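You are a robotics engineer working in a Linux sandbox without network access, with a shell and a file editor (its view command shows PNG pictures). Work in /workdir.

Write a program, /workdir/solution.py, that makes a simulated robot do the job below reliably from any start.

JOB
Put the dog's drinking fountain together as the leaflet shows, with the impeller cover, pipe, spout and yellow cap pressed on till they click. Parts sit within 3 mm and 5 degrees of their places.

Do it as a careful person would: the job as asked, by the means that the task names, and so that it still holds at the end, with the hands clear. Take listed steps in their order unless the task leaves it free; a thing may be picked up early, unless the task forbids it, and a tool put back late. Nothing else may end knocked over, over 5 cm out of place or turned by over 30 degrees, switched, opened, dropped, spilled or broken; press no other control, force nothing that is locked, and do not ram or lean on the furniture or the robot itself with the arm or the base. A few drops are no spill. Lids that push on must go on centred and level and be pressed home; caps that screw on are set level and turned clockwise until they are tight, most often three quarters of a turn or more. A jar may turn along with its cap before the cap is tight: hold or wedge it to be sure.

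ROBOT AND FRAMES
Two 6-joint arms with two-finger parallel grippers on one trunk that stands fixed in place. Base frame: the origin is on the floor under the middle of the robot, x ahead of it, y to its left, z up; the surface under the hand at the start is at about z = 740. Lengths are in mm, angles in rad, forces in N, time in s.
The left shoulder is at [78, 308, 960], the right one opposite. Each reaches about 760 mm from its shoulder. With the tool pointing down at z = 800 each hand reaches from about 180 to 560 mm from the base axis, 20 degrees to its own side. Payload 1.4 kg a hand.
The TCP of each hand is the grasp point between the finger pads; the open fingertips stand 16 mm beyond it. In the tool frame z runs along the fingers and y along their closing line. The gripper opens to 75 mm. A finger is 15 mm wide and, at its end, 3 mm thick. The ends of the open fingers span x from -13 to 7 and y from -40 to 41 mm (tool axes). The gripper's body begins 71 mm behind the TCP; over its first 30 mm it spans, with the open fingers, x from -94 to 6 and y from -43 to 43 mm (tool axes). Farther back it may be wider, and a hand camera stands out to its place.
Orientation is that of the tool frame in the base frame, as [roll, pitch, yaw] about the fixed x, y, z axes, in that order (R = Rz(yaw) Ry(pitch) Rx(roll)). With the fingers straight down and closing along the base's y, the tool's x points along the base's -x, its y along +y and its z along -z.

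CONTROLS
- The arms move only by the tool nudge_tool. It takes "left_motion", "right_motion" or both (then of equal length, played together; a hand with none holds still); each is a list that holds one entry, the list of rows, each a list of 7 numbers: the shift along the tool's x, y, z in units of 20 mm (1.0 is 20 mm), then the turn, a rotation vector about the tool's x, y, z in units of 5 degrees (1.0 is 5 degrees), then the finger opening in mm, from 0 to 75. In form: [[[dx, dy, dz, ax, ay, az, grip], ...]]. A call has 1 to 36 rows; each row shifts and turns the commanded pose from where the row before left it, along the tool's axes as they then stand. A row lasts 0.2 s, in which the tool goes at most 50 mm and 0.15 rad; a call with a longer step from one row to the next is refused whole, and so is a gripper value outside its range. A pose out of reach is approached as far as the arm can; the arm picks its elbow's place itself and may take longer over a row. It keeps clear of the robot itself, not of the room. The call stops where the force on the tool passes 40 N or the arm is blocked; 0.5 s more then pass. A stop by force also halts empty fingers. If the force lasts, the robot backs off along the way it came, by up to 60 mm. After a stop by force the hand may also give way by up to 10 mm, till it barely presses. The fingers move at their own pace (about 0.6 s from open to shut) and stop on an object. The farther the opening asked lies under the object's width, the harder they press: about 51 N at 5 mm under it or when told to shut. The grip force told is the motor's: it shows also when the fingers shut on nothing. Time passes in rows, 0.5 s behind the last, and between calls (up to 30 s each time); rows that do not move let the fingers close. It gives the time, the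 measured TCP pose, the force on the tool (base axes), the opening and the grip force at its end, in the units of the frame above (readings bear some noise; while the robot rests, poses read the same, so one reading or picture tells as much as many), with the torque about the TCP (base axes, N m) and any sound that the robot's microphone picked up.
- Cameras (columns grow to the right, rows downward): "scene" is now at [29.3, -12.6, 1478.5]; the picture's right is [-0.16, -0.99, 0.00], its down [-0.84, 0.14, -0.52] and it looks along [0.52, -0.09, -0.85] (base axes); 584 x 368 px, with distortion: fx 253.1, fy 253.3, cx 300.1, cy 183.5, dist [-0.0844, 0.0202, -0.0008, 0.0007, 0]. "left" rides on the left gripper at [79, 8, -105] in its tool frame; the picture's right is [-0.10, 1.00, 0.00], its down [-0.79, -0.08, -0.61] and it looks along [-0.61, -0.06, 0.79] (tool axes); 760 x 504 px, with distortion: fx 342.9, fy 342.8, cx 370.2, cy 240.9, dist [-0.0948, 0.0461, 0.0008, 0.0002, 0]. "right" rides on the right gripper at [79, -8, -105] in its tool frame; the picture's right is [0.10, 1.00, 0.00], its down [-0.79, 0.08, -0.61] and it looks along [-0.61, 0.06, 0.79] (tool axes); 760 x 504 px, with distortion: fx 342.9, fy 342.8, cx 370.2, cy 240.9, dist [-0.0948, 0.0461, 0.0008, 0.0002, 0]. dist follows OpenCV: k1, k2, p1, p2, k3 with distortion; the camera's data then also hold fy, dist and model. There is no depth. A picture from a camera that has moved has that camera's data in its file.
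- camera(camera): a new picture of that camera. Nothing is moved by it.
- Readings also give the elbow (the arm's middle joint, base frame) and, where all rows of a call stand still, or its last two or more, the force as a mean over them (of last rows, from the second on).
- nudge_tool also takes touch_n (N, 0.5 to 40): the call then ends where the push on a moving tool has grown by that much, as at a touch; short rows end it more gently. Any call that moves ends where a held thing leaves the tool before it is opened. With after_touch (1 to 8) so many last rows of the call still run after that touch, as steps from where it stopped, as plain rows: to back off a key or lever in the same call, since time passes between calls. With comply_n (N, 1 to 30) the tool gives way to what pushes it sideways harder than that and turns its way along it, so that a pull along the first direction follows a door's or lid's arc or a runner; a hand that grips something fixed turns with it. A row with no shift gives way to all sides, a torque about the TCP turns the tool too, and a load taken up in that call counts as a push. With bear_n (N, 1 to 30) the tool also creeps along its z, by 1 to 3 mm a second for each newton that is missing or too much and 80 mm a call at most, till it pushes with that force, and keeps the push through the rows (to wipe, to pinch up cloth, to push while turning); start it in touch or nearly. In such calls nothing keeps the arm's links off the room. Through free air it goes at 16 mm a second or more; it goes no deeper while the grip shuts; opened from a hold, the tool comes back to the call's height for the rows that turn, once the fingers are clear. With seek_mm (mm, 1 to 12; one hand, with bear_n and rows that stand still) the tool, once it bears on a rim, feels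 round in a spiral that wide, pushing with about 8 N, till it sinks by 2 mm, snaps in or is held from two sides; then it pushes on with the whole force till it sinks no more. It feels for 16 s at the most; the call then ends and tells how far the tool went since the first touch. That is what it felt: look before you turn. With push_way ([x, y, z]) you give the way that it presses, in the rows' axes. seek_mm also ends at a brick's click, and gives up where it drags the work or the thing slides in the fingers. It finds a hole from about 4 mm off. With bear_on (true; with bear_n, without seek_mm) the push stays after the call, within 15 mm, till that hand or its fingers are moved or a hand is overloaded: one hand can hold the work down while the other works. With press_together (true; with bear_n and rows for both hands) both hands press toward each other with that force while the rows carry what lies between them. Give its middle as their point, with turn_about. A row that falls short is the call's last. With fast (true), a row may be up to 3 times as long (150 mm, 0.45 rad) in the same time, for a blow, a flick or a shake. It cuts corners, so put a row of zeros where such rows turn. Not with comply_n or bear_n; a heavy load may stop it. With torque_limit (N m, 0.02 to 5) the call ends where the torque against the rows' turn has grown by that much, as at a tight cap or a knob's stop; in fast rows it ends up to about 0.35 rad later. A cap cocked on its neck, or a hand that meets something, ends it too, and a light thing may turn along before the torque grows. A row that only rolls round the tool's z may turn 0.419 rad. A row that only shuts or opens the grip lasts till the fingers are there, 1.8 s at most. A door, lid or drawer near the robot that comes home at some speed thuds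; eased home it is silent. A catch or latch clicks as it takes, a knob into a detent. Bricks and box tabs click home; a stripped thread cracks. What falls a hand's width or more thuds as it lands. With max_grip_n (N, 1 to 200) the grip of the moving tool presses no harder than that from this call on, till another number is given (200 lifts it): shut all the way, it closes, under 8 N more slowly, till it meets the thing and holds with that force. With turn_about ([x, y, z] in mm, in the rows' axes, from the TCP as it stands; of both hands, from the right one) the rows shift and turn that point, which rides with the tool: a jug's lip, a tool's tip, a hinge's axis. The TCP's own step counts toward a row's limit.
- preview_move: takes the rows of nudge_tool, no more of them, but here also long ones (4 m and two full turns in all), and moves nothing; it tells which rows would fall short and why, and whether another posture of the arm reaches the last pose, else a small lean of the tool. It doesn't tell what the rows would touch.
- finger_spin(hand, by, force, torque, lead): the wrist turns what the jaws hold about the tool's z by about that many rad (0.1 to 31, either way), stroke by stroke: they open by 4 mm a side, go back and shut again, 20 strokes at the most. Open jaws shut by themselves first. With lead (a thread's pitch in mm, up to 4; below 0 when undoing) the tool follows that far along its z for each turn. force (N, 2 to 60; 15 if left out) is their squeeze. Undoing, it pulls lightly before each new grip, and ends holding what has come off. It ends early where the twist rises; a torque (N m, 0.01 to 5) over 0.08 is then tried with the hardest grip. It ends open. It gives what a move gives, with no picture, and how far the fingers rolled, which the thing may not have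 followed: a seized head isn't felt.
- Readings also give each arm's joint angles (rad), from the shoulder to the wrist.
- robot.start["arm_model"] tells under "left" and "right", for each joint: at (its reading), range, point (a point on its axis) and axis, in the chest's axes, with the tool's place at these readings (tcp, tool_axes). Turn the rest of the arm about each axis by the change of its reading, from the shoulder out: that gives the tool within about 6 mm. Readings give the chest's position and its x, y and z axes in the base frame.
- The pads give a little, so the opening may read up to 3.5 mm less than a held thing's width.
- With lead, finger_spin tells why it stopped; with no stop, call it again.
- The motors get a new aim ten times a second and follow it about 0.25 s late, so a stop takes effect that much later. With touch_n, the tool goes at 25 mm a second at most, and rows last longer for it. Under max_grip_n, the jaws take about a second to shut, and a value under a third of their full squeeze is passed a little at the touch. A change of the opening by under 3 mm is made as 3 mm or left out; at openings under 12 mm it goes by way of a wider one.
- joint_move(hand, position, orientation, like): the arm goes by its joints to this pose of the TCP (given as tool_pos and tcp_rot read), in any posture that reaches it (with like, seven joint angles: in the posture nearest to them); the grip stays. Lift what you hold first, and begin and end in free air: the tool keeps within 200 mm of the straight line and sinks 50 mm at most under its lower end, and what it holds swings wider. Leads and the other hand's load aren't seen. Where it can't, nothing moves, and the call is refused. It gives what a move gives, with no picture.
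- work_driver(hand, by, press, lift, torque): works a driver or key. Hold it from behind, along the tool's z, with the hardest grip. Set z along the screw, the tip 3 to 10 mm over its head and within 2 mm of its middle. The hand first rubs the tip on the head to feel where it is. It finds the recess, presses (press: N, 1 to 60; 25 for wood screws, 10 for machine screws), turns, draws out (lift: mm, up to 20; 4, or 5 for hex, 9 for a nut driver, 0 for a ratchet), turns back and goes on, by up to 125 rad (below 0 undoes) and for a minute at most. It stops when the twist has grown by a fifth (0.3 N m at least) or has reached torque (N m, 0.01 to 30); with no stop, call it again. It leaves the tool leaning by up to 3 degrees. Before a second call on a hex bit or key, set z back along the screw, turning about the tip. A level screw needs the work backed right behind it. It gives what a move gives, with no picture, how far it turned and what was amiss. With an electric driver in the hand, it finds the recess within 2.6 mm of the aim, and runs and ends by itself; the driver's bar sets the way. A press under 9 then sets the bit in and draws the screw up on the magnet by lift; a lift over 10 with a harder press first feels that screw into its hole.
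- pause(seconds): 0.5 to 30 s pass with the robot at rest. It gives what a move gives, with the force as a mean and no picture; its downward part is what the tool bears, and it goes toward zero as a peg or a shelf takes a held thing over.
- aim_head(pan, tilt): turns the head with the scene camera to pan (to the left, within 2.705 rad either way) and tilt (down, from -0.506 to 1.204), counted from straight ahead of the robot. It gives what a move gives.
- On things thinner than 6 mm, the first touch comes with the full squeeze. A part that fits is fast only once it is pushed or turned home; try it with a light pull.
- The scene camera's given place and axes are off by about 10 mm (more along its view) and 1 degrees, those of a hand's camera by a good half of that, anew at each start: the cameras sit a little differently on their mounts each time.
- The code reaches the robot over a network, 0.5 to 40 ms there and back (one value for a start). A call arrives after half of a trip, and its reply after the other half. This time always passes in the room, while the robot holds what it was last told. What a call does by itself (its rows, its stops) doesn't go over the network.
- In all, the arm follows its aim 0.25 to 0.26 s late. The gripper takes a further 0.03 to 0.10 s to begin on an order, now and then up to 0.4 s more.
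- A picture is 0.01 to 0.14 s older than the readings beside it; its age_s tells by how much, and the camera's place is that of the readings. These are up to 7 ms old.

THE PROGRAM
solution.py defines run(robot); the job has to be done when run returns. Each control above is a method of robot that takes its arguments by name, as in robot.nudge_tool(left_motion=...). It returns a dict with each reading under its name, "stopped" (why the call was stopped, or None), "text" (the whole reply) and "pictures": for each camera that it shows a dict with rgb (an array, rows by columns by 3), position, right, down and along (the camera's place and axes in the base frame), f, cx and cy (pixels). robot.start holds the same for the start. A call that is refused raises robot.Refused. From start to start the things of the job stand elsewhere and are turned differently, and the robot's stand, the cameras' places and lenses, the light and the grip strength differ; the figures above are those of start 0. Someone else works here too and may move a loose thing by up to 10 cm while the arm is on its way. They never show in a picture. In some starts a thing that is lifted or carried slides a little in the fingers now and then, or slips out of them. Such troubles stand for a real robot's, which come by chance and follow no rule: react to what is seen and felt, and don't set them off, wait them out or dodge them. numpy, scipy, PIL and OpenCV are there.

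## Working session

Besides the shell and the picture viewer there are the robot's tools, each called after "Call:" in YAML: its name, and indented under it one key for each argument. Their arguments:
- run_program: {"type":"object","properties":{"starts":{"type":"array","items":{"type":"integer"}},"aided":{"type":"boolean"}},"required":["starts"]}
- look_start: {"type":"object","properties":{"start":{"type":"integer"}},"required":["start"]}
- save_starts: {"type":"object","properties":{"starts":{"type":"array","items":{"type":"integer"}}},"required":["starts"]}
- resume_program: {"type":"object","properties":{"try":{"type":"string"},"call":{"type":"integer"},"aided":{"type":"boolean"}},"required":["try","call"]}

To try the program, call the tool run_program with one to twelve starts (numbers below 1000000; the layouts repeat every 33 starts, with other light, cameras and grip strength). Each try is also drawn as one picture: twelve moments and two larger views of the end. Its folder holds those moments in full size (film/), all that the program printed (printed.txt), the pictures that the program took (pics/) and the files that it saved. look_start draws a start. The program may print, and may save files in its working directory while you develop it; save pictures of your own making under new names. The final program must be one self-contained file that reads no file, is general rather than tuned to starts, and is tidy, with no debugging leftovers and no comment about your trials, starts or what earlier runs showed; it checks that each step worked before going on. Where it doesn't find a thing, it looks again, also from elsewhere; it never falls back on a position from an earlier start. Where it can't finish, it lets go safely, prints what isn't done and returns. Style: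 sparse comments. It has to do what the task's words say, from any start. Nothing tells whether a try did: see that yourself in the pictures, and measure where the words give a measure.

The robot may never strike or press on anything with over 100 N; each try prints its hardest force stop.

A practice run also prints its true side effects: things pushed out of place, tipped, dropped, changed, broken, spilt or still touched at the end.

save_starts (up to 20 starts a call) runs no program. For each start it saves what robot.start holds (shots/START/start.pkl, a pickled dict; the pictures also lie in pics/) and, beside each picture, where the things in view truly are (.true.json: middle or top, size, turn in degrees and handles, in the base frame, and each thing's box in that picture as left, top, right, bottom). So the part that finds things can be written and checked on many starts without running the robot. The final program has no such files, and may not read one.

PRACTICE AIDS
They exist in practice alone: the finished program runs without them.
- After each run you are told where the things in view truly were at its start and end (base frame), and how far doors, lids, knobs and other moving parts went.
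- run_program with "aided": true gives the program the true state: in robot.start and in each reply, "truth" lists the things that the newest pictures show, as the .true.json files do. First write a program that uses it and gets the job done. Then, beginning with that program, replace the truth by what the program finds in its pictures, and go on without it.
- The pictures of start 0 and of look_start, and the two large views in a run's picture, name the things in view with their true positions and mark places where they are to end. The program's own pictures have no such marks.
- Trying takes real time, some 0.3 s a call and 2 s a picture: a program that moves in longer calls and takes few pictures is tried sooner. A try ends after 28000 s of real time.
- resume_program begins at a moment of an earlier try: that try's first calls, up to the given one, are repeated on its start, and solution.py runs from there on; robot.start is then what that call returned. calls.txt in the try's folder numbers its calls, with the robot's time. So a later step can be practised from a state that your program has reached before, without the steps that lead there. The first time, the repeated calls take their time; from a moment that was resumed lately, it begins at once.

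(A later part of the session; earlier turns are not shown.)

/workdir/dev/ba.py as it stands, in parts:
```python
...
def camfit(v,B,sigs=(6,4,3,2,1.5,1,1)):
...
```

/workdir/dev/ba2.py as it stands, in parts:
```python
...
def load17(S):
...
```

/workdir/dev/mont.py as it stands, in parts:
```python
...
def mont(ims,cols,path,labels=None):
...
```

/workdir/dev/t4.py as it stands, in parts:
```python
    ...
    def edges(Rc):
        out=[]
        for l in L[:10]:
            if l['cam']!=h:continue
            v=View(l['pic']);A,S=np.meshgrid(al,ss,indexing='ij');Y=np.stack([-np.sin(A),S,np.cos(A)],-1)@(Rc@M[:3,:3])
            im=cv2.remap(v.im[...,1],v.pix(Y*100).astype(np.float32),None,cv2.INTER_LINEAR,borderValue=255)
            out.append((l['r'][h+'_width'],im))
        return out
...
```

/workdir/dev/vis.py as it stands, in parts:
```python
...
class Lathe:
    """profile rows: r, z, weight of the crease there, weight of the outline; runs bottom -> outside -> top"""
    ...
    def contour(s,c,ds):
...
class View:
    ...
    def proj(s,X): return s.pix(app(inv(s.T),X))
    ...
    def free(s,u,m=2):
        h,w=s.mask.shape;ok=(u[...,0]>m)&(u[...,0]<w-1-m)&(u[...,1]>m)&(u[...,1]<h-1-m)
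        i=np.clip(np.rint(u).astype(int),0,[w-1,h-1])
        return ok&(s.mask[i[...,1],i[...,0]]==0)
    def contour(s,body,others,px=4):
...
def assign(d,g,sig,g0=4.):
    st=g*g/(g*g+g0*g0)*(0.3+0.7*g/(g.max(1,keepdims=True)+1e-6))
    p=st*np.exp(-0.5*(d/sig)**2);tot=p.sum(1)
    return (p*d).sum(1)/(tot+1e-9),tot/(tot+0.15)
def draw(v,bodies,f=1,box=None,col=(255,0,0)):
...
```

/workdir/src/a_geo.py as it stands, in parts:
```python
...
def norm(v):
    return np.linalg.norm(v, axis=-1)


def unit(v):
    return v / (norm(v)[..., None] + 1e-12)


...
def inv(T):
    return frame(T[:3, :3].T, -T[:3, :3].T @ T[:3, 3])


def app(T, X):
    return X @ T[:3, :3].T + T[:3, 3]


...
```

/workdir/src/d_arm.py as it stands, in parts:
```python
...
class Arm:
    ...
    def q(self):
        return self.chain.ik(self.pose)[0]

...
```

Call:
run_program:
  starts: [35,37,41,42,47,48,52,54,65,49,44,40]

```text
start 35: the program crashed; ended at 9 s after 10 calls; force stops 0; side effects: none; picture: runs/011_start35/film.png
truly, at the start (base frame, mm): fountain basin middle [405.0, -82.0, 786.0], turned 24.0 degrees; pump motor middle [329.0, 115.0, 763.0], turned 140.0 degrees; pump impeller middle [460.0, 105.0, 763.0], turned 9.0 degrees; foam ring middle [337.0, -289.0, 759.0], turned 82.0 degrees; filter plate middle [539.0, 301.0, 761.0], turned -25.0 degrees; carbon filter middle [356.0, 301.0, 758.0], turned -5.0 degrees; carbon filter middle [373.0, 190.0, 758.0], turned -123.0 degrees; drinking dish middle [509.0, -502.0, 762.0], turned 31.0 degrees; impeller cover middle [549.0, 139.0, 764.0], turned 66.0 degrees; riser pipe middle [539.0, 90.0, 788.0], turned -90.0 degrees; dome spout middle [493.0, -303.0, 763.0], turned 114.0 degrees; spout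 cap middle [347.0, -405.0, 757.0], turned -114.0 degrees; drying board middle [439.0, 200.0, 744.0], turned -90.0 degrees; drying board middle [469.0, -408.0, 744.0], turned -92.0 degrees
truly, at the end (base frame, mm): fountain basin middle [405.0, -82.0, 786.0], turned 24.0 degrees; pump motor middle [329.0, 115.0, 763.0], turned 140.0 degrees; pump impeller middle [460.0, 105.0, 763.0], turned 9.0 degrees; foam ring middle [337.0, -289.0, 759.0], turned 82.0 degrees; filter plate middle [539.0, 301.0, 761.0], turned -25.0 degrees; carbon filter middle [356.0, 301.0, 758.0], turned -5.0 degrees; carbon filter middle [373.0, 190.0, 758.0], turned -123.0 degrees; drinking dish middle [509.0, -502.0, 762.0], turned 31.0 degrees; impeller cover middle [549.0, 139.0, 764.0], turned 66.0 degrees; riser pipe middle [539.0, 90.0, 788.0], turned -90.0 degrees; dome spout middle [493.0, -303.0, 763.0], turned 114.0 degrees; spout cap middle [347.0, -405.0, 757.0], turned -114.0 degrees; drying board middle [439.0, 200.0, 744.0], turned -90.0 degrees; drying board middle [469.0, -408.0, 744.0], turned -92.0 degrees
Traceback (most recent call last):
  File "solution.py", line 235, in run
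    q,room=a.chain.ik(pointing([*t,985],hd,5*DEG));assert room>0,(t,q)
                                                          ^^^^^^
AssertionError: ((400, 50), array([0.61745998, 0.77604266, 0.71436446, 1.56634926, 1.5912719 ,
       0.23626147]))

start 37: the program crashed; ended at 11 s after 10 calls; force stops 0; side effects: none; picture: runs/011_start37/film.png
truly, at the start (base frame, mm): fountain basin middle [486.0, 32.0, 786.0], turned -176.0 degrees; pump motor middle [323.0, 217.0, 763.0], turned 109.0 degrees; pump impeller middle [404.0, 224.0, 763.0], turned 63.0 degrees; foam ring middle [339.0, -200.0, 761.0], turned 141.0 degrees; filter plate middle [528.0, 409.0, 761.0], turned -151.0 degrees; carbon filter middle [344.0, 439.0, 758.0], turned 79.0 degrees; carbon filter middle [312.0, 346.0, 755.0], turned -177.0 degrees; drinking dish middle [393.0, -406.0, 762.0], turned 172.0 degrees; impeller cover middle [500.0, 230.0, 764.0], turned -141.0 degrees; riser pipe middle [544.0, 202.0, 788.0], turned -92.0 degrees; dome spout middle [533.0, -229.0, 763.0], turned -96.0 degrees; spout cap middle [511.0, -137.0, 748.0], turned -77.0 degrees; drying board middle [428.0, -324.0, 744.0], turned -96.0 degrees; drying board middle [447.0, 314.0, 744.0], turned -92.0 degrees
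truly, at the end (base frame, mm): fountain basin middle [486.0, 32.0, 786.0], turned -176.0 degrees; pump motor middle [323.0, 217.0, 763.0], turned 109.0 degrees; pump impeller middle [404.0, 224.0, 763.0], turned 63.0 degrees; foam ring middle [339.0, -200.0, 761.0], turned 141.0 degrees; filter plate middle [528.0, 409.0, 761.0], turned -151.0 degrees; carbon filter middle [344.0, 439.0, 758.0], turned 79.0 degrees; carbon filter middle [312.0, 346.0, 755.0], turned -177.0 degrees; drinking dish middle [393.0, -406.0, 762.0], turned 172.0 degrees; impeller cover middle [500.0, 230.0, 764.0], turned -141.0 degrees; riser pipe middle [544.0, 202.0, 788.0], turned -92.0 degrees; dome spout middle [533.0, -229.0, 763.0], turned -96.0 degrees; spout cap middle [511.0, -137.0, 748.0], turned -77.0 degrees; drying board middle [428.0, -324.0, 744.0], turned -96.0 degrees; drying board middle [447.0, 314.0, 744.0], turned -92.0 degrees
Traceback (most recent call last):
  File "solution.py", line 235, in run
    q,room=a.chain.ik(pointing([*t,985],hd,5*DEG));assert room>0,(t,q)
                                                          ^^^^^^
AssertionError: ((400, 50), array([0.61755174, 0.77795598, 0.70992219, 1.56887947, 1.59127711,
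       0.23632269]))

start 41: the program crashed; ended at 9 s after 10 calls; force stops 0; side effects: none; picture: runs/011_start41/film.png
truly, at the start (base frame, mm): fountain basin middle [438.0, -145.0, 786.0], turned -89.0 degrees; pump motor middle [309.0, 125.0, 760.0], turned -37.0 degrees; pump impeller middle [371.0, 98.0, 763.0], turned -65.0 degrees; foam ring middle [315.0, -399.0, 761.0], turned -129.0 degrees; filter plate middle [541.0, 286.0, 761.0], turned 156.0 degrees; carbon filter middle [481.0, 148.0, 758.0], turned 127.0 degrees; carbon filter middle [369.0, 236.0, 758.0], turned -102.0 degrees; drinking dish middle [512.0, -493.0, 762.0], turned -82.0 degrees; impeller cover middle [404.0, 141.0, 764.0], turned 5.0 degrees; riser pipe middle [542.0, 87.0, 788.0], turned -102.0 degrees; dome spout middle [533.0, -321.0, 763.0], turned -90.0 degrees; spout cap middle [275.0, -300.0, 748.0], turned -105.0 degrees; drying board middle [467.0, 215.0, 744.0], turned -102.0 degrees; drying board middle [439.0, -427.0, 744.0], turned -90.0 degrees
truly, at the end (base frame, mm): fountain basin middle [438.0, -145.0, 786.0], turned -89.0 degrees; pump motor middle [309.0, 125.0, 760.0], turned -37.0 degrees; pump impeller middle [371.0, 98.0, 763.0], turned -65.0 degrees; foam ring middle [315.0, -399.0, 761.0], turned -129.0 degrees; filter plate middle [541.0, 286.0, 761.0], turned 156.0 degrees; carbon filter middle [481.0, 148.0, 758.0], turned 127.0 degrees; carbon filter middle [369.0, 236.0, 758.0], turned -102.0 degrees; drinking dish middle [512.0, -493.0, 762.0], turned -82.0 degrees; impeller cover middle [404.0, 141.0, 764.0], turned 5.0 degrees; riser pipe middle [542.0, 87.0, 788.0], turned -102.0 degrees; dome spout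 middle [533.0, -321.0, 763.0], turned -90.0 degrees; spout cap middle [275.0, -300.0, 748.0], turned -105.0 degrees; drying board middle [439.0, -427.0, 744.0], turned -90.0 degrees; drying board middle [467.0, 215.0, 744.0], turned -102.0 degrees
Traceback (most recent call last):
  File "solution.py", line 235, in run
    q,room=a.chain.ik(pointing([*t,985],hd,5*DEG));assert room>0,(t,q)
                                                          ^^^^^^
AssertionError: ((400, 50), array([0.61769263, 0.77732374, 0.71024649, 1.56918857, 1.59128191,
       0.2363792 ]))

start 42: the program crashed; ended at 8 s after 10 calls; force stops 0; side effects: none; picture: runs/011_start42/film.png
truly, at the start (base frame, mm): fountain basin middle [404.0, -129.0, 786.0], turned 169.0 degrees; pump motor middle [321.0, 32.0, 759.0], turned 23.0 degrees; pump impeller middle [324.0, 371.0, 750.0], turned -49.0 degrees; foam ring middle [364.0, -479.0, 761.0], turned -128.0 degrees; filter plate middle [472.0, 292.0, 761.0], turned -2.0 degrees; carbon filter middle [330.0, 217.0, 758.0], turned -12.0 degrees; carbon filter middle [344.0, 155.0, 758.0], turned -83.0 degrees; drinking dish middle [551.0, -552.0, 760.0], turned 133.0 degrees; impeller cover middle [491.0, 62.0, 764.0], turned -83.0 degrees; riser pipe middle [555.0, 70.0, 788.0], turned -83.0 degrees; dome spout middle [406.0, -353.0, 763.0], turned -129.0 degrees; spout cap middle [487.0, -378.0, 757.0], turned 60.0 degrees; drying board middle [443.0, 167.0, 744.0], turned -83.0 degrees; drying board middle [450.0, -465.0, 744.0], turned -93.0 degrees
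truly, at the end (base frame, mm): fountain basin middle [404.0, -129.0, 786.0], turned 169.0 degrees; pump motor middle [321.0, 32.0, 759.0], turned 23.0 degrees; pump impeller middle [324.0, 371.0, 750.0], turned -49.0 degrees; foam ring middle [364.0, -479.0, 761.0], turned -128.0 degrees; filter plate middle [472.0, 292.0, 761.0], turned -2.0 degrees; carbon filter middle [330.0, 217.0, 758.0], turned -12.0 degrees; carbon filter middle [344.0, 155.0, 758.0], turned -83.0 degrees; drinking dish middle [551.0, -552.0, 760.0], turned 133.0 degrees; impeller cover middle [491.0, 62.0, 764.0], turned -83.0 degrees; riser pipe middle [555.0, 70.0, 788.0], turned -83.0 degrees; dome spout middle [406.0, -353.0, 763.0], turned -129.0 degrees; spout cap middle [487.0, -378.0, 757.0], turned 60.0 degrees; drying board middle [443.0, 167.0, 744.0], turned -83.0 degrees; drying board middle [450.0, -465.0, 744.0], turned -93.0 degrees
Traceback (most recent call last):
  File "solution.py", line 235, in run
    q,room=a.chain.ik(pointing([*t,985],hd,5*DEG));assert room>0,(t,q)
                                                          ^^^^^^
AssertionError: ((400, 50), array([0.61797866, 0.77526085, 0.7138038 , 1.56769717, 1.59129444,
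       0.23652653]))

start 47: the program crashed; ended at 10 s after 10 calls; force stops 0; side effects: none; picture: runs/011_start47/film.png
truly, at the start (base frame, mm): fountain basin middle [556.0, -75.0, 786.0], turned -91.0 degrees; pump motor middle [350.0, 127.0, 760.0], turned -116.0 degrees; pump impeller middle [447.0, 74.0, 763.0], turned 89.0 degrees; foam ring middle [362.0, -345.0, 761.0], turned 22.0 degrees; filter plate middle [550.0, 340.0, 761.0], turned 35.0 degrees; carbon filter middle [550.0, 171.0, 758.0], turned 109.0 degrees; carbon filter middle [355.0, 226.0, 756.0], turned 49.0 degrees; drinking dish middle [533.0, -462.0, 762.0], turned -142.0 degrees; impeller cover middle [520.0, 98.0, 764.0], turned -90.0 degrees; riser pipe middle [585.0, 97.0, 788.0], turned -90.0 degrees; dome spout middle [515.0, -233.0, 761.0], turned 112.0 degrees; spout cap middle [410.0, -313.0, 757.0], turned 6.0 degrees; drying board middle [486.0, 208.0, 744.0], turned -90.0 degrees; drying board middle [501.0, -390.0, 744.0], turned -70.0 degrees
truly, at the end (base frame, mm): fountain basin middle [556.0, -75.0, 786.0], turned -91.0 degrees; pump motor middle [350.0, 127.0, 760.0], turned -116.0 degrees; pump impeller middle [447.0, 74.0, 763.0], turned 89.0 degrees; foam ring middle [362.0, -345.0, 761.0], turned 22.0 degrees; filter plate middle [550.0, 340.0, 761.0], turned 35.0 degrees; carbon filter middle [550.0, 171.0, 758.0], turned 109.0 degrees; carbon filter middle [355.0, 226.0, 756.0], turned 49.0 degrees; drinking dish middle [533.0, -462.0, 762.0], turned -142.0 degrees; impeller cover middle [520.0, 98.0, 764.0], turned -90.0 degrees; riser pipe middle [585.0, 97.0, 788.0], turned -90.0 degrees; dome spout middle [515.0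, -233.0, 761.0], turned 112.0 degrees; spout cap middle [410.0, -313.0, 757.0], turned 6.0 degrees; drying board middle [486.0, 208.0, 744.0], turned -90.0 degrees; drying board middle [501.0, -390.0, 744.0], turned -70.0 degrees
Traceback (most recent call last):
  File "solution.py", line 235, in run
    q,room=a.chain.ik(pointing([*t,985],hd,5*DEG));assert room>0,(t,q)
                                                          ^^^^^^
AssertionError: ((400, 50), array([0.61778206, 0.77685305, 0.71144284, 1.56846535, 1.59129206,
       0.23649854]))

start 48: the program crashed; ended at 9 s after 10 calls; force stops 0; side effects: none; picture: runs/011_start48/film.png
truly, at the start (base frame, mm): fountain basin middle [513.0, -201.0, 786.0], turned -103.0 degrees; pump motor middle [416.0, -47.0, 760.0], turned -41.0 degrees; pump impeller middle [548.0, 18.0, 763.0], turned 116.0 degrees; foam ring middle [402.0, -394.0, 758.0], turned -70.0 degrees; filter plate middle [623.0, 211.0, 761.0], turned -162.0 degrees; carbon filter middle [413.0, 244.0, 755.0], turned -33.0 degrees; carbon filter middle [416.0, 116.0, 758.0], turned -36.0 degrees; drinking dish middle [614.0, -566.0, 761.0], turned 147.0 degrees; impeller cover middle [465.0, 21.0, 764.0], turned -88.0 degrees; riser pipe middle [639.0, -10.0, 788.0], turned -90.0 degrees; dome spout middle [676.0, -359.0, 760.0], turned 91.0 degrees; spout cap middle [441.0, -488.0, 757.0], turned 70.0 degrees; drying board middle [539.0, -470.0, 744.0], turned -90.0 degrees
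truly, at the end (base frame, mm): fountain basin middle [513.0, -201.0, 786.0], turned -103.0 degrees; pump motor middle [416.0, -47.0, 760.0], turned -41.0 degrees; pump impeller middle [548.0, 18.0, 763.0], turned 116.0 degrees; foam ring middle [402.0, -394.0, 758.0], turned -70.0 degrees; filter plate middle [623.0, 211.0, 761.0], turned -162.0 degrees; carbon filter middle [413.0, 244.0, 755.0], turned -33.0 degrees; carbon filter middle [416.0, 116.0, 758.0], turned -36.0 degrees; drinking dish middle [614.0, -566.0, 761.0], turned 147.0 degrees; impeller cover middle [465.0, 21.0, 764.0], turned -88.0 degrees; riser pipe middle [639.0, -10.0, 788.0], turned -90.0 degrees; dome spout middle [676.0, -359.0, 760.0], turned 91.0 degrees; spout cap middle [441.0, -488.0, 757.0], turned 70.0 degrees; drying board middle [539.0, -470.0, 744.0], turned -90.0 degrees; drying board middle [539.0, 100.0, 744.0], turned -90.0 degrees
Traceback (most recent call last):
  File "solution.py", line 235, in run
    q,room=a.chain.ik(pointing([*t,985],hd,5*DEG));assert room>0,(t,q)
                                                          ^^^^^^
AssertionError: ((400, 50), array([0.61796068, 0.77600706, 0.71296779, 1.56778599, 1.59129035,
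       0.23647845]))

start 52: the program crashed; ended at 8 s after 10 calls; force stops 0; side effects: none; picture: runs/011_start52/film.png
truly, at the start (base frame, mm): fountain basin middle [451.0, -82.0, 786.0], turned 90.0 degrees; pump motor middle [275.0, 58.0, 760.0], turned -44.0 degrees; pump impeller middle [348.0, 256.0, 763.0], turned -57.0 degrees; foam ring middle [295.0, -302.0, 761.0], turned 166.0 degrees; filter plate middle [517.0, 269.0, 761.0], turned -127.0 degrees; carbon filter middle [305.0, 328.0, 758.0], turned -124.0 degrees; carbon filter middle [257.0, 188.0, 756.0], turned -33.0 degrees; drinking dish middle [375.0, -477.0, 762.0], turned -15.0 degrees; impeller cover middle [344.0, 190.0, 764.0], turned 114.0 degrees; riser pipe middle [487.0, 91.0, 788.0], turned -91.0 degrees; dome spout middle [496.0, -299.0, 763.0], turned -106.0 degrees; spout cap middle [456.0, -240.0, 751.0], turned -16.0 degrees; drying board middle [389.0, 203.0, 744.0], turned -91.0 degrees; drying board middle [376.0, -375.0, 744.0], turned -106.0 degrees; leaflet middle [694.0, -93.0, 873.0], turned -88.0 degrees
truly, at the end (base frame, mm): fountain basin middle [451.0, -82.0, 786.0], turned 90.0 degrees; pump motor middle [275.0, 58.0, 760.0], turned -44.0 degrees; pump impeller middle [348.0, 256.0, 763.0], turned -57.0 degrees; foam ring middle [295.0, -302.0, 761.0], turned 166.0 degrees; filter plate middle [517.0, 269.0, 761.0], turned -127.0 degrees; carbon filter middle [305.0, 328.0, 758.0], turned -124.0 degrees; carbon filter middle [257.0, 188.0, 756.0], turned -33.0 degrees; drinking dish middle [375.0, -477.0, 762.0], turned -15.0 degrees; impeller cover middle [344.0, 190.0, 764.0], turned 114.0 degrees; riser pipe middle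 [487.0, 91.0, 788.0], turned -91.0 degrees; dome spout middle [496.0, -299.0, 763.0], turned -106.0 degrees; spout cap middle [456.0, -240.0, 751.0], turned -16.0 degrees; drying board middle [376.0, -375.0, 744.0], turned -106.0 degrees; drying board middle [389.0, 203.0, 744.0], turned -91.0 degrees
Traceback (most recent call last):
  File "solution.py", line 235, in run
    q,room=a.chain.ik(pointing([*t,985],hd,5*DEG));assert room>0,(t,q)
                                                          ^^^^^^
AssertionError: ((400, 50), array([0.61752753, 0.77621303, 0.71186353, 1.56868182, 1.5912802 ,
       0.23635904]))

start 54: the program crashed; ended at 9 s after 10 calls; force stops 0; side effects: none; picture: runs/011_start54/film.png
truly, at the start (base frame, mm): fountain basin middle [530.0, -78.0, 786.0], turned -93.0 degrees; pump motor middle [467.0, 170.0, 763.0], turned -2.0 degrees; pump impeller middle [452.0, 70.0, 763.0], turned 101.0 degrees; foam ring middle [394.0, -271.0, 761.0], turned -53.0 degrees; filter plate middle [587.0, 300.0, 761.0], turned -94.0 degrees; carbon filter middle [385.0, 344.0, 755.0], turned 51.0 degrees; carbon filter middle [385.0, 200.0, 758.0], turned -91.0 degrees; drinking dish middle [551.0, -501.0, 760.0], turned -122.0 degrees; impeller cover middle [527.0, 136.0, 764.0], turned 65.0 degrees; riser pipe middle [584.0, 88.0, 788.0], turned -91.0 degrees; dome spout middle [551.0, -265.0, 763.0], turned -143.0 degrees; spout cap middle [376.0, -445.0, 757.0], turned 35.0 degrees; drying board middle [485.0, 199.0, 744.0], turned -91.0 degrees; drying board middle [475.0, -395.0, 744.0], turned -85.0 degrees
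truly, at the end (base frame, mm): fountain basin middle [530.0, -78.0, 786.0], turned -93.0 degrees; pump motor middle [467.0, 170.0, 763.0], turned -2.0 degrees; pump impeller middle [452.0, 70.0, 763.0], turned 101.0 degrees; foam ring middle [394.0, -271.0, 761.0], turned -53.0 degrees; filter plate middle [587.0, 300.0, 761.0], turned -94.0 degrees; carbon filter middle [385.0, 344.0, 755.0], turned 51.0 degrees; carbon filter middle [385.0, 200.0, 758.0], turned -91.0 degrees; drinking dish middle [551.0, -501.0, 760.0], turned -122.0 degrees; impeller cover middle [527.0, 136.0, 764.0], turned 65.0 degrees; riser pipe middle [584.0, 88.0, 788.0], turned -91.0 degrees; dome spout middle [551.0, -265.0, 763.0], turned -143.0 degrees; spout cap middle [376.0, -445.0, 757.0], turned 35.0 degrees; drying board middle [475.0, -395.0, 744.0], turned -85.0 degrees; drying board middle [485.0, 199.0, 744.0], turned -91.0 degrees
Traceback (most recent call last):
  File "solution.py", line 235, in run
    q,room=a.chain.ik(pointing([*t,985],hd,5*DEG));assert room>0,(t,q)
                                                          ^^^^^^
AssertionError: ((400, 50), array([0.61790006, 0.77723648, 0.71071245, 1.56881239, 1.59129235,
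       0.236502  ]))

start 65: the program crashed; ended at 10 s after 10 calls; force stops 0; side effects: none; picture: runs/011_start65/film.png
truly, at the start (base frame, mm): fountain basin middle [457.0, -111.0, 786.0], turned -172.0 degrees; pump motor middle [448.0, 87.0, 763.0], turned 3.0 degrees; pump impeller middle [430.0, 241.0, 763.0], turned -175.0 degrees; foam ring middle [381.0, -362.0, 760.0], turned 37.0 degrees; filter plate middle [593.0, 275.0, 761.0], turned -165.0 degrees; carbon filter middle [421.0, 173.0, 758.0], turned 37.0 degrees; carbon filter middle [538.0, 66.0, 758.0], turned 17.0 degrees; drinking dish middle [612.0, -458.0, 760.0], turned -26.0 degrees; impeller cover middle [392.0, 80.0, 764.0], turned 112.0 degrees; riser pipe middle [589.0, 72.0, 788.0], turned -88.0 degrees; dome spout middle [604.0, -276.0, 763.0], turned -89.0 degrees; spout cap middle [524.0, -291.0, 757.0], turned -127.0 degrees; drying board middle [511.0, -383.0, 744.0], turned -89.0 degrees; drying board middle [485.0, 178.0, 744.0], turned -88.0 degrees
truly, at the end (base frame, mm): fountain basin middle [457.0, -111.0, 786.0], turned -172.0 degrees; pump motor middle [448.0, 87.0, 763.0], turned 3.0 degrees; pump impeller middle [430.0, 241.0, 763.0], turned -175.0 degrees; foam ring middle [381.0, -362.0, 760.0], turned 37.0 degrees; filter plate middle [593.0, 275.0, 761.0], turned -165.0 degrees; carbon filter middle [421.0, 173.0, 758.0], turned 37.0 degrees; carbon filter middle [538.0, 66.0, 758.0], turned 17.0 degrees; drinking dish middle [612.0, -458.0, 760.0], turned -26.0 degrees; impeller cover middle [392.0, 80.0, 764.0], turned 112.0 degrees; riser pipe middle [589.0, 72.0, 788.0], turned -88.0 degrees; dome spout middle [604.0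, -276.0, 763.0], turned -89.0 degrees; spout cap middle [524.0, -291.0, 757.0], turned -127.0 degrees; drying board middle [485.0, 178.0, 744.0], turned -88.0 degrees; drying board middle [511.0, -383.0, 744.0], turned -89.0 degrees
Traceback (most recent call last):
  File "solution.py", line 235, in run
    q,room=a.chain.ik(pointing([*t,985],hd,5*DEG));assert room>0,(t,q)
                                                          ^^^^^^
AssertionError: ((400, 50), array([0.6177534 , 0.77706188, 0.71082614, 1.56887264, 1.59128963,
       0.23646997]))

start 49: the program crashed; ended at 8 s after 10 calls; force stops 0; side effects: none; picture: runs/011_start49/film.png
truly, at the start (base frame, mm): fountain basin middle [359.0, -27.0, 786.0], turned -174.0 degrees; pump motor middle [321.0, 130.0, 763.0], turned -79.0 degrees; pump impeller middle [321.0, 362.0, 763.0], turned 103.0 degrees; foam ring middle [259.0, -242.0, 761.0], turned -84.0 degrees; filter plate middle [477.0, 353.0, 761.0], turned -51.0 degrees; carbon filter middle [251.0, 305.0, 756.0], turned 38.0 degrees; carbon filter middle [306.0, 192.0, 758.0], turned -95.0 degrees; drinking dish middle [312.0, -420.0, 762.0], turned -132.0 degrees; impeller cover middle [332.0, 259.0, 764.0], turned 178.0 degrees; riser pipe middle [514.0, 161.0, 788.0], turned -79.0 degrees; dome spout middle [452.0, -211.0, 763.0], turned -27.0 degrees; spout cap middle [485.0, -370.0, 757.0], turned -38.0 degrees; drying board middle [395.0, 251.0, 744.0], turned -79.0 degrees; drying board middle [359.0, -332.0, 744.0], turned -84.0 degrees; leaflet middle [655.0, -9.0, 873.0], turned -90.0 degrees
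truly, at the end (base frame, mm): fountain basin middle [359.0, -27.0, 786.0], turned -174.0 degrees; pump motor middle [321.0, 130.0, 763.0], turned -79.0 degrees; pump impeller middle [321.0, 362.0, 763.0], turned 103.0 degrees; foam ring middle [259.0, -242.0, 761.0], turned -84.0 degrees; filter plate middle [477.0, 353.0, 761.0], turned -51.0 degrees; carbon filter middle [251.0, 305.0, 756.0], turned 38.0 degrees; carbon filter middle [306.0, 192.0, 758.0], turned -95.0 degrees; drinking dish middle [312.0, -420.0, 762.0], turned -132.0 degrees; impeller cover middle [332.0, 259.0, 764.0], turned 178.0 degrees; riser pipe middle [514.0, 161.0, 788.0], turned -79.0 degrees; dome spout middle [452.0, -211.0, 763.0], turned -27.0 degrees; spout cap middle [485.0, -370.0, 757.0], turned -38.0 degrees; drying board middle [359.0, -332.0, 744.0], turned -84.0 degrees; drying board middle [395.0, 251.0, 744.0], turned -79.0 degrees; leaflet middle [655.0, -9.0, 873.0], turned -90.0 degrees
Traceback (most recent call last):
  File "solution.py", line 235, in run
    q,room=a.chain.ik(pointing([*t,985],hd,5*DEG));assert room>0,(t,q)
                                                          ^^^^^^
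AssertionError: ((400, 50), array([0.61770604, 0.77612366, 0.71283397, 1.56780206, 1.59128562,
       0.23642278]))

start 44: the program crashed; ended at 8 s after 10 calls; force stops 0; side effects: none; picture: runs/011_start44/film.png
truly, at the start (base frame, mm): fountain basin middle [464.0, -137.0, 786.0], turned -90.0 degrees; pump motor middle [292.0, 65.0, 763.0], turned -118.0 degrees; pump impeller middle [312.0, 168.0, 763.0], turned -159.0 degrees; foam ring middle [259.0, -384.0, 759.0], turned -33.0 degrees; filter plate middle [441.0, 255.0, 761.0], turned 102.0 degrees; carbon filter middle [360.0, 101.0, 758.0], turned 83.0 degrees; carbon filter middle [285.0, 265.0, 758.0], turned -75.0 degrees; drinking dish middle [419.0, -459.0, 762.0], turned -90.0 degrees; impeller cover middle [450.0, 59.0, 764.0], turned 1.0 degrees; riser pipe middle [490.0, 59.0, 788.0], turned -84.0 degrees; dome spout middle [514.0, -308.0, 763.0], turned 158.0 degrees; spout cap middle [360.0, -307.0, 757.0], turned -180.0 degrees; drying board middle [379.0, 158.0, 744.0], turned -84.0 degrees; drying board middle [393.0, -423.0, 744.0], turned -90.0 degrees; leaflet middle [685.0, -163.0, 873.0], turned -91.0 degrees
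truly, at the end (base frame, mm): fountain basin middle [464.0, -137.0, 786.0], turned -90.0 degrees; pump motor middle [292.0, 65.0, 763.0], turned -118.0 degrees; pump impeller middle [312.0, 168.0, 763.0], turned -159.0 degrees; foam ring middle [259.0, -384.0, 759.0], turned -33.0 degrees; filter plate middle [441.0, 255.0, 761.0], turned 102.0 degrees; carbon filter middle [360.0, 101.0, 758.0], turned 83.0 degrees; carbon filter middle [285.0, 265.0, 758.0], turned -75.0 degrees; drinking dish middle [419.0, -459.0, 762.0], turned -90.0 degrees; impeller cover middle [450.0, 59.0, 764.0], turned 1.0 degrees; riser pipe middle [490.0, 59.0, 788.0], turned -84.0 degrees; dome spout middle [514.0, -308.0, 763.0], turned 158.0 degrees; spout cap middle [360.0, -307.0, 757.0], turned -180.0 degrees; drying board middle [379.0, 158.0, 744.0], turned -84.0 degrees; drying board middle [393.0, -423.0, 744.0], turned -90.0 degrees
Traceback (most recent call last):
  File "solution.py", line 235, in run
    q,room=a.chain.ik(pointing([*t,985],hd,5*DEG));assert room>0,(t,q)
                                                          ^^^^^^
AssertionError: ((400, 50), array([0.61755217, 0.7760313 , 0.71266897, 1.56805861, 1.59128228,
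       0.2363836 ]))

start 40: the program crashed; ended at 8 s after 10 calls; force stops 0; side effects: none; picture: runs/011_start40/film.png
truly, at the start (base frame, mm): fountain basin middle [440.0, -65.0, 786.0], turned -91.0 degrees; pump motor middle [319.0, 142.0, 763.0], turned 0.0 degrees; pump impeller middle [353.0, 90.0, 763.0], turned 76.0 degrees; foam ring middle [370.0, -228.0, 760.0], turned -151.0 degrees; filter plate middle [502.0, 255.0, 761.0], turned -170.0 degrees; carbon filter middle [299.0, 328.0, 757.0], turned -143.0 degrees; carbon filter middle [336.0, 245.0, 758.0], turned -96.0 degrees; drinking dish middle [506.0, -421.0, 761.0], turned 94.0 degrees; impeller cover middle [410.0, 76.0, 764.0], turned -91.0 degrees; riser pipe middle [475.0, 74.0, 788.0], turned -91.0 degrees; dome spout middle [521.0, -261.0, 761.0], turned -119.0 degrees; spout cap middle [280.0, -333.0, 757.0], turned 83.0 degrees; drying board middle [378.0, 187.0, 744.0], turned -91.0 degrees; drying board middle [389.0, -370.0, 744.0], turned -90.0 degrees; leaflet middle [679.0, -85.0, 873.0], turned -90.0 degrees
truly, at the end (base frame, mm): fountain basin middle [440.0, -65.0, 786.0], turned -91.0 degrees; pump motor middle [319.0, 142.0, 763.0], turned 0.0 degrees; pump impeller middle [353.0, 90.0, 763.0], turned 76.0 degrees; foam ring middle [370.0, -228.0, 760.0], turned -151.0 degrees; filter plate middle [502.0, 255.0, 761.0], turned -170.0 degrees; carbon filter middle [299.0, 328.0, 757.0], turned -143.0 degrees; carbon filter middle [336.0, 245.0, 758.0], turned -96.0 degrees; drinking dish middle [506.0, -421.0, 761.0], turned 94.0 degrees; impeller cover middle [410.0, 76.0, 764.0], turned -91.0 degrees; riser pipe middle [475.0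, 74.0, 788.0], turned -91.0 degrees; dome spout middle [521.0, -261.0, 761.0], turned -119.0 degrees; spout cap middle [280.0, -333.0, 757.0], turned 83.0 degrees; drying board middle [378.0, 187.0, 744.0], turned -91.0 degrees; drying board middle [389.0, -370.0, 744.0], turned -90.0 degrees
Traceback (most recent call last):
  File "solution.py", line 235, in run
    q,room=a.chain.ik(pointing([*t,985],hd,5*DEG));assert room>0,(t,q)
                                                          ^^^^^^
AssertionError: ((400, 50), array([0.61773677, 0.7766018 , 0.71118149, 1.56897702, 1.59128822,
       0.2364534 ]))
```

View /workdir/out/a.png

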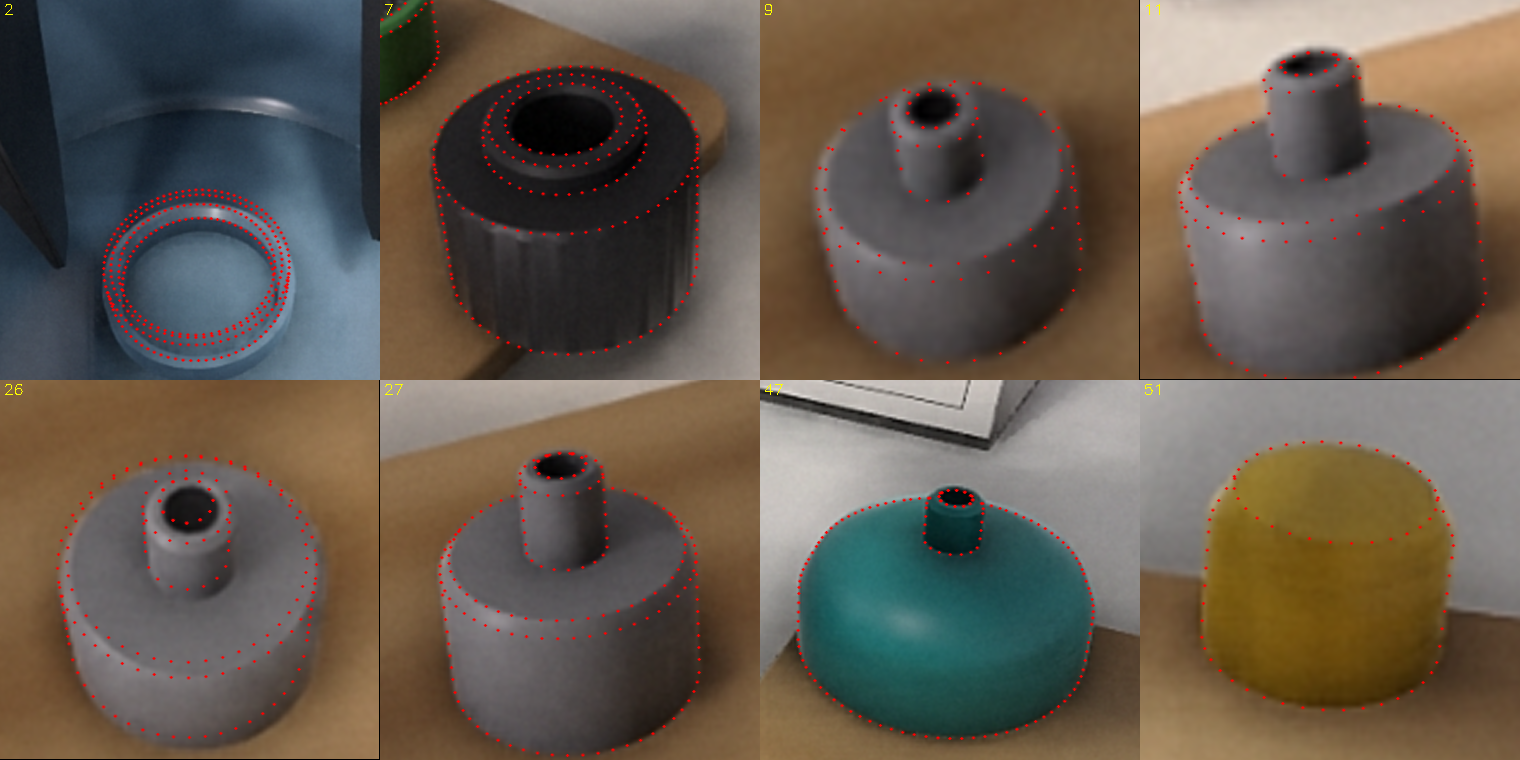

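```bash
cd /workdir
cat > dev/t11.py <<'E'
from ba2 import *
S,Ts=pickle.load(open('out/S17b.pkl','rb'))
P=S['fountain basin'][0].P[:13].copy()
S0=dict(S);S['fountain basin']=[Lathe(np.vstack([P,[(0,7,0,0)]]))]
V,B,Bof=load17(S);b=[b for b in B if 'basin' in b.name][0]
ims=[];sel=[]
for v in V:
    c=app(b.T,np.array([0,0,12.]));u=v.proj(c)
    if v.free(u[None],30)[0] and np.linalg.norm(v.T[:3,3]-c)<330 and unit(v.T[:3,3]-c)[2]>0.75:
        camfit(v,[b],(3,2,1.5,1,1));sel.append(v)
print([v.i for v in sel])
b.shape=S0['fountain basin']
for v in sel[:8]:
    c=app(b.T,np.array([0,0,12.]));u=v.proj(c);s=34*v.f[0]/app(inv(v.T),c)[2]
    v.rgb=np.clip((v.rgb-40.)*2,0,255).astype(np.uint8)
    ims.append(draw(v,[b],190/s,(u[0]-s,u[1]-s,u[0]+s,u[1]+s)))
mont(ims,4,'out/a.png',[v.i for v in sel])
E
python dev/t11.py
```

```text
[0, 1, 2, 3, 4, 32, 33, 34, 35, 36]
```

View /workdir/out/a.png

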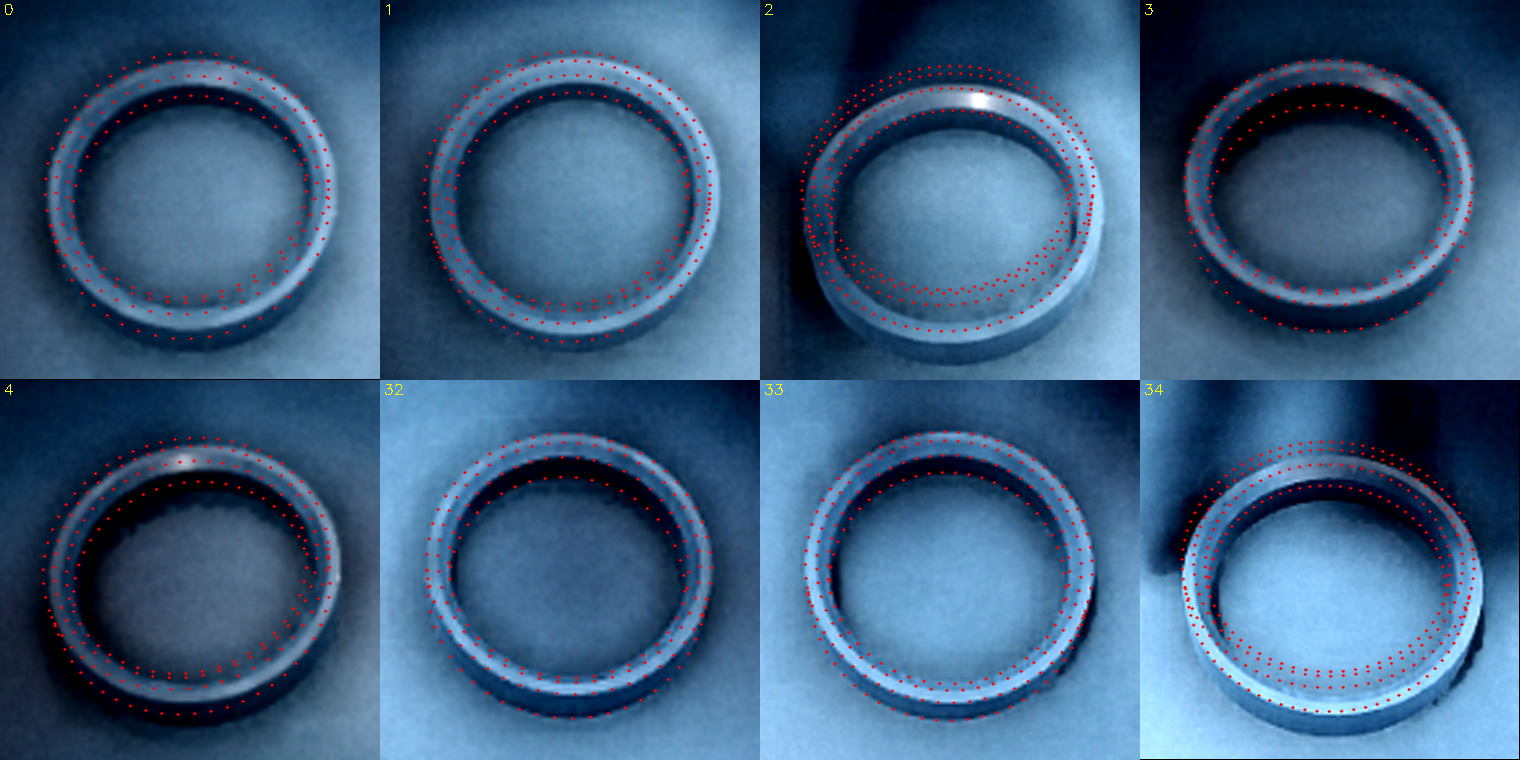

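```bash
cd /workdir; cat > dev/t11.py <<'E'
from ba2 import *
S,Ts=pickle.load(open('out/S17b.pkl','rb'))
V,B,Bof=load17(S);b=[b for b in B if 'basin' in b.name][0]
P=S['fountain basin'][0].P
def ringmodel(z):
    Q=P.copy();Q[12:,1]+=z-17;return [Lathe(Q)]
for i in [0,1,2,3,4,32,33,34,35,36]:
    v=V[i];T=v.T.copy();out=[]
    for z in (10,11,12,13,14,15,16,17):
        b.shape=ringmodel(z);v.T=T.copy();camfit(v,[b],(6,4,3,2,1.5,1,.8))
        E,u,n=v.contour(b,[b]);d,q=assign(*v.edges(u,n,3),.7);k=E[:,7]>=13
        out.append('%d:%.2f/%.2f'%(z,q[k].mean(),q[~k].mean()))
    v.T=T;print(i,*out)
b.shape=[Lathe(P)]
mont([draw(V[i],[b],1.0) for i in (2,3,32,34)],2,'out/a.png')
E
python dev/t11.py
```

```text
0 10:0.60/0.64 11:0.59/0.63 12:0.59/0.62 13:0.66/0.62 14:0.71/0.62 15:0.71/0.62 16:0.70/0.62 17:0.74/0.67
1 10:0.59/0.67 11:0.60/0.68 12:0.62/0.67 13:0.66/0.67 14:0.68/0.67 15:0.67/0.68 16:0.60/0.68 17:0.53/0.66
2 10:0.56/0.54 11:0.57/0.55 12:0.60/0.55 13:0.60/0.53 14:0.60/0.49 15:0.61/0.52 16:0.59/0.50 17:0.54/0.49
3 10:0.61/0.79 11:0.62/0.79 12:0.61/0.79 13:0.55/0.79 14:0.48/0.79 15:0.70/0.79 16:0.78/0.79 17:0.79/0.79
4 10:0.56/0.61 11:0.56/0.61 12:0.60/0.56 13:0.66/0.57 14:0.71/0.59 15:0.76/0.60 16:0.78/0.61 17:0.76/0.61
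32 10:0.68/0.83 11:0.69/0.83 12:0.67/0.83 13:0.62/0.83 14:0.58/0.83 15:0.72/0.82 16:0.78/0.83 17:0.80/0.83
33 10:0.65/0.82 11:0.64/0.82 12:0.61/0.82 13:0.56/0.82 14:0.59/0.82 15:0.74/0.81 16:0.80/0.82 17:0.81/0.82
34 10:0.60/0.55 11:0.60/0.57 12:0.59/0.48 13:0.61/0.51 14:0.62/0.54 15:0.60/0.56 16:0.52/0.57 17:0.55/0.57
35 10:0.65/0.82 11:0.68/0.82 12:0.69/0.82 13:0.63/0.82 14:0.51/0.83 15:0.64/0.82 16:0.75/0.82 17:0.76/0.82
36 10:0.63/0.81 11:0.67/0.81 12:0.68/0.81 13:0.64/0.81 14:0.55/0.81 15:0.71/0.81 16:0.80/0.81 17:0.82/0.81
```

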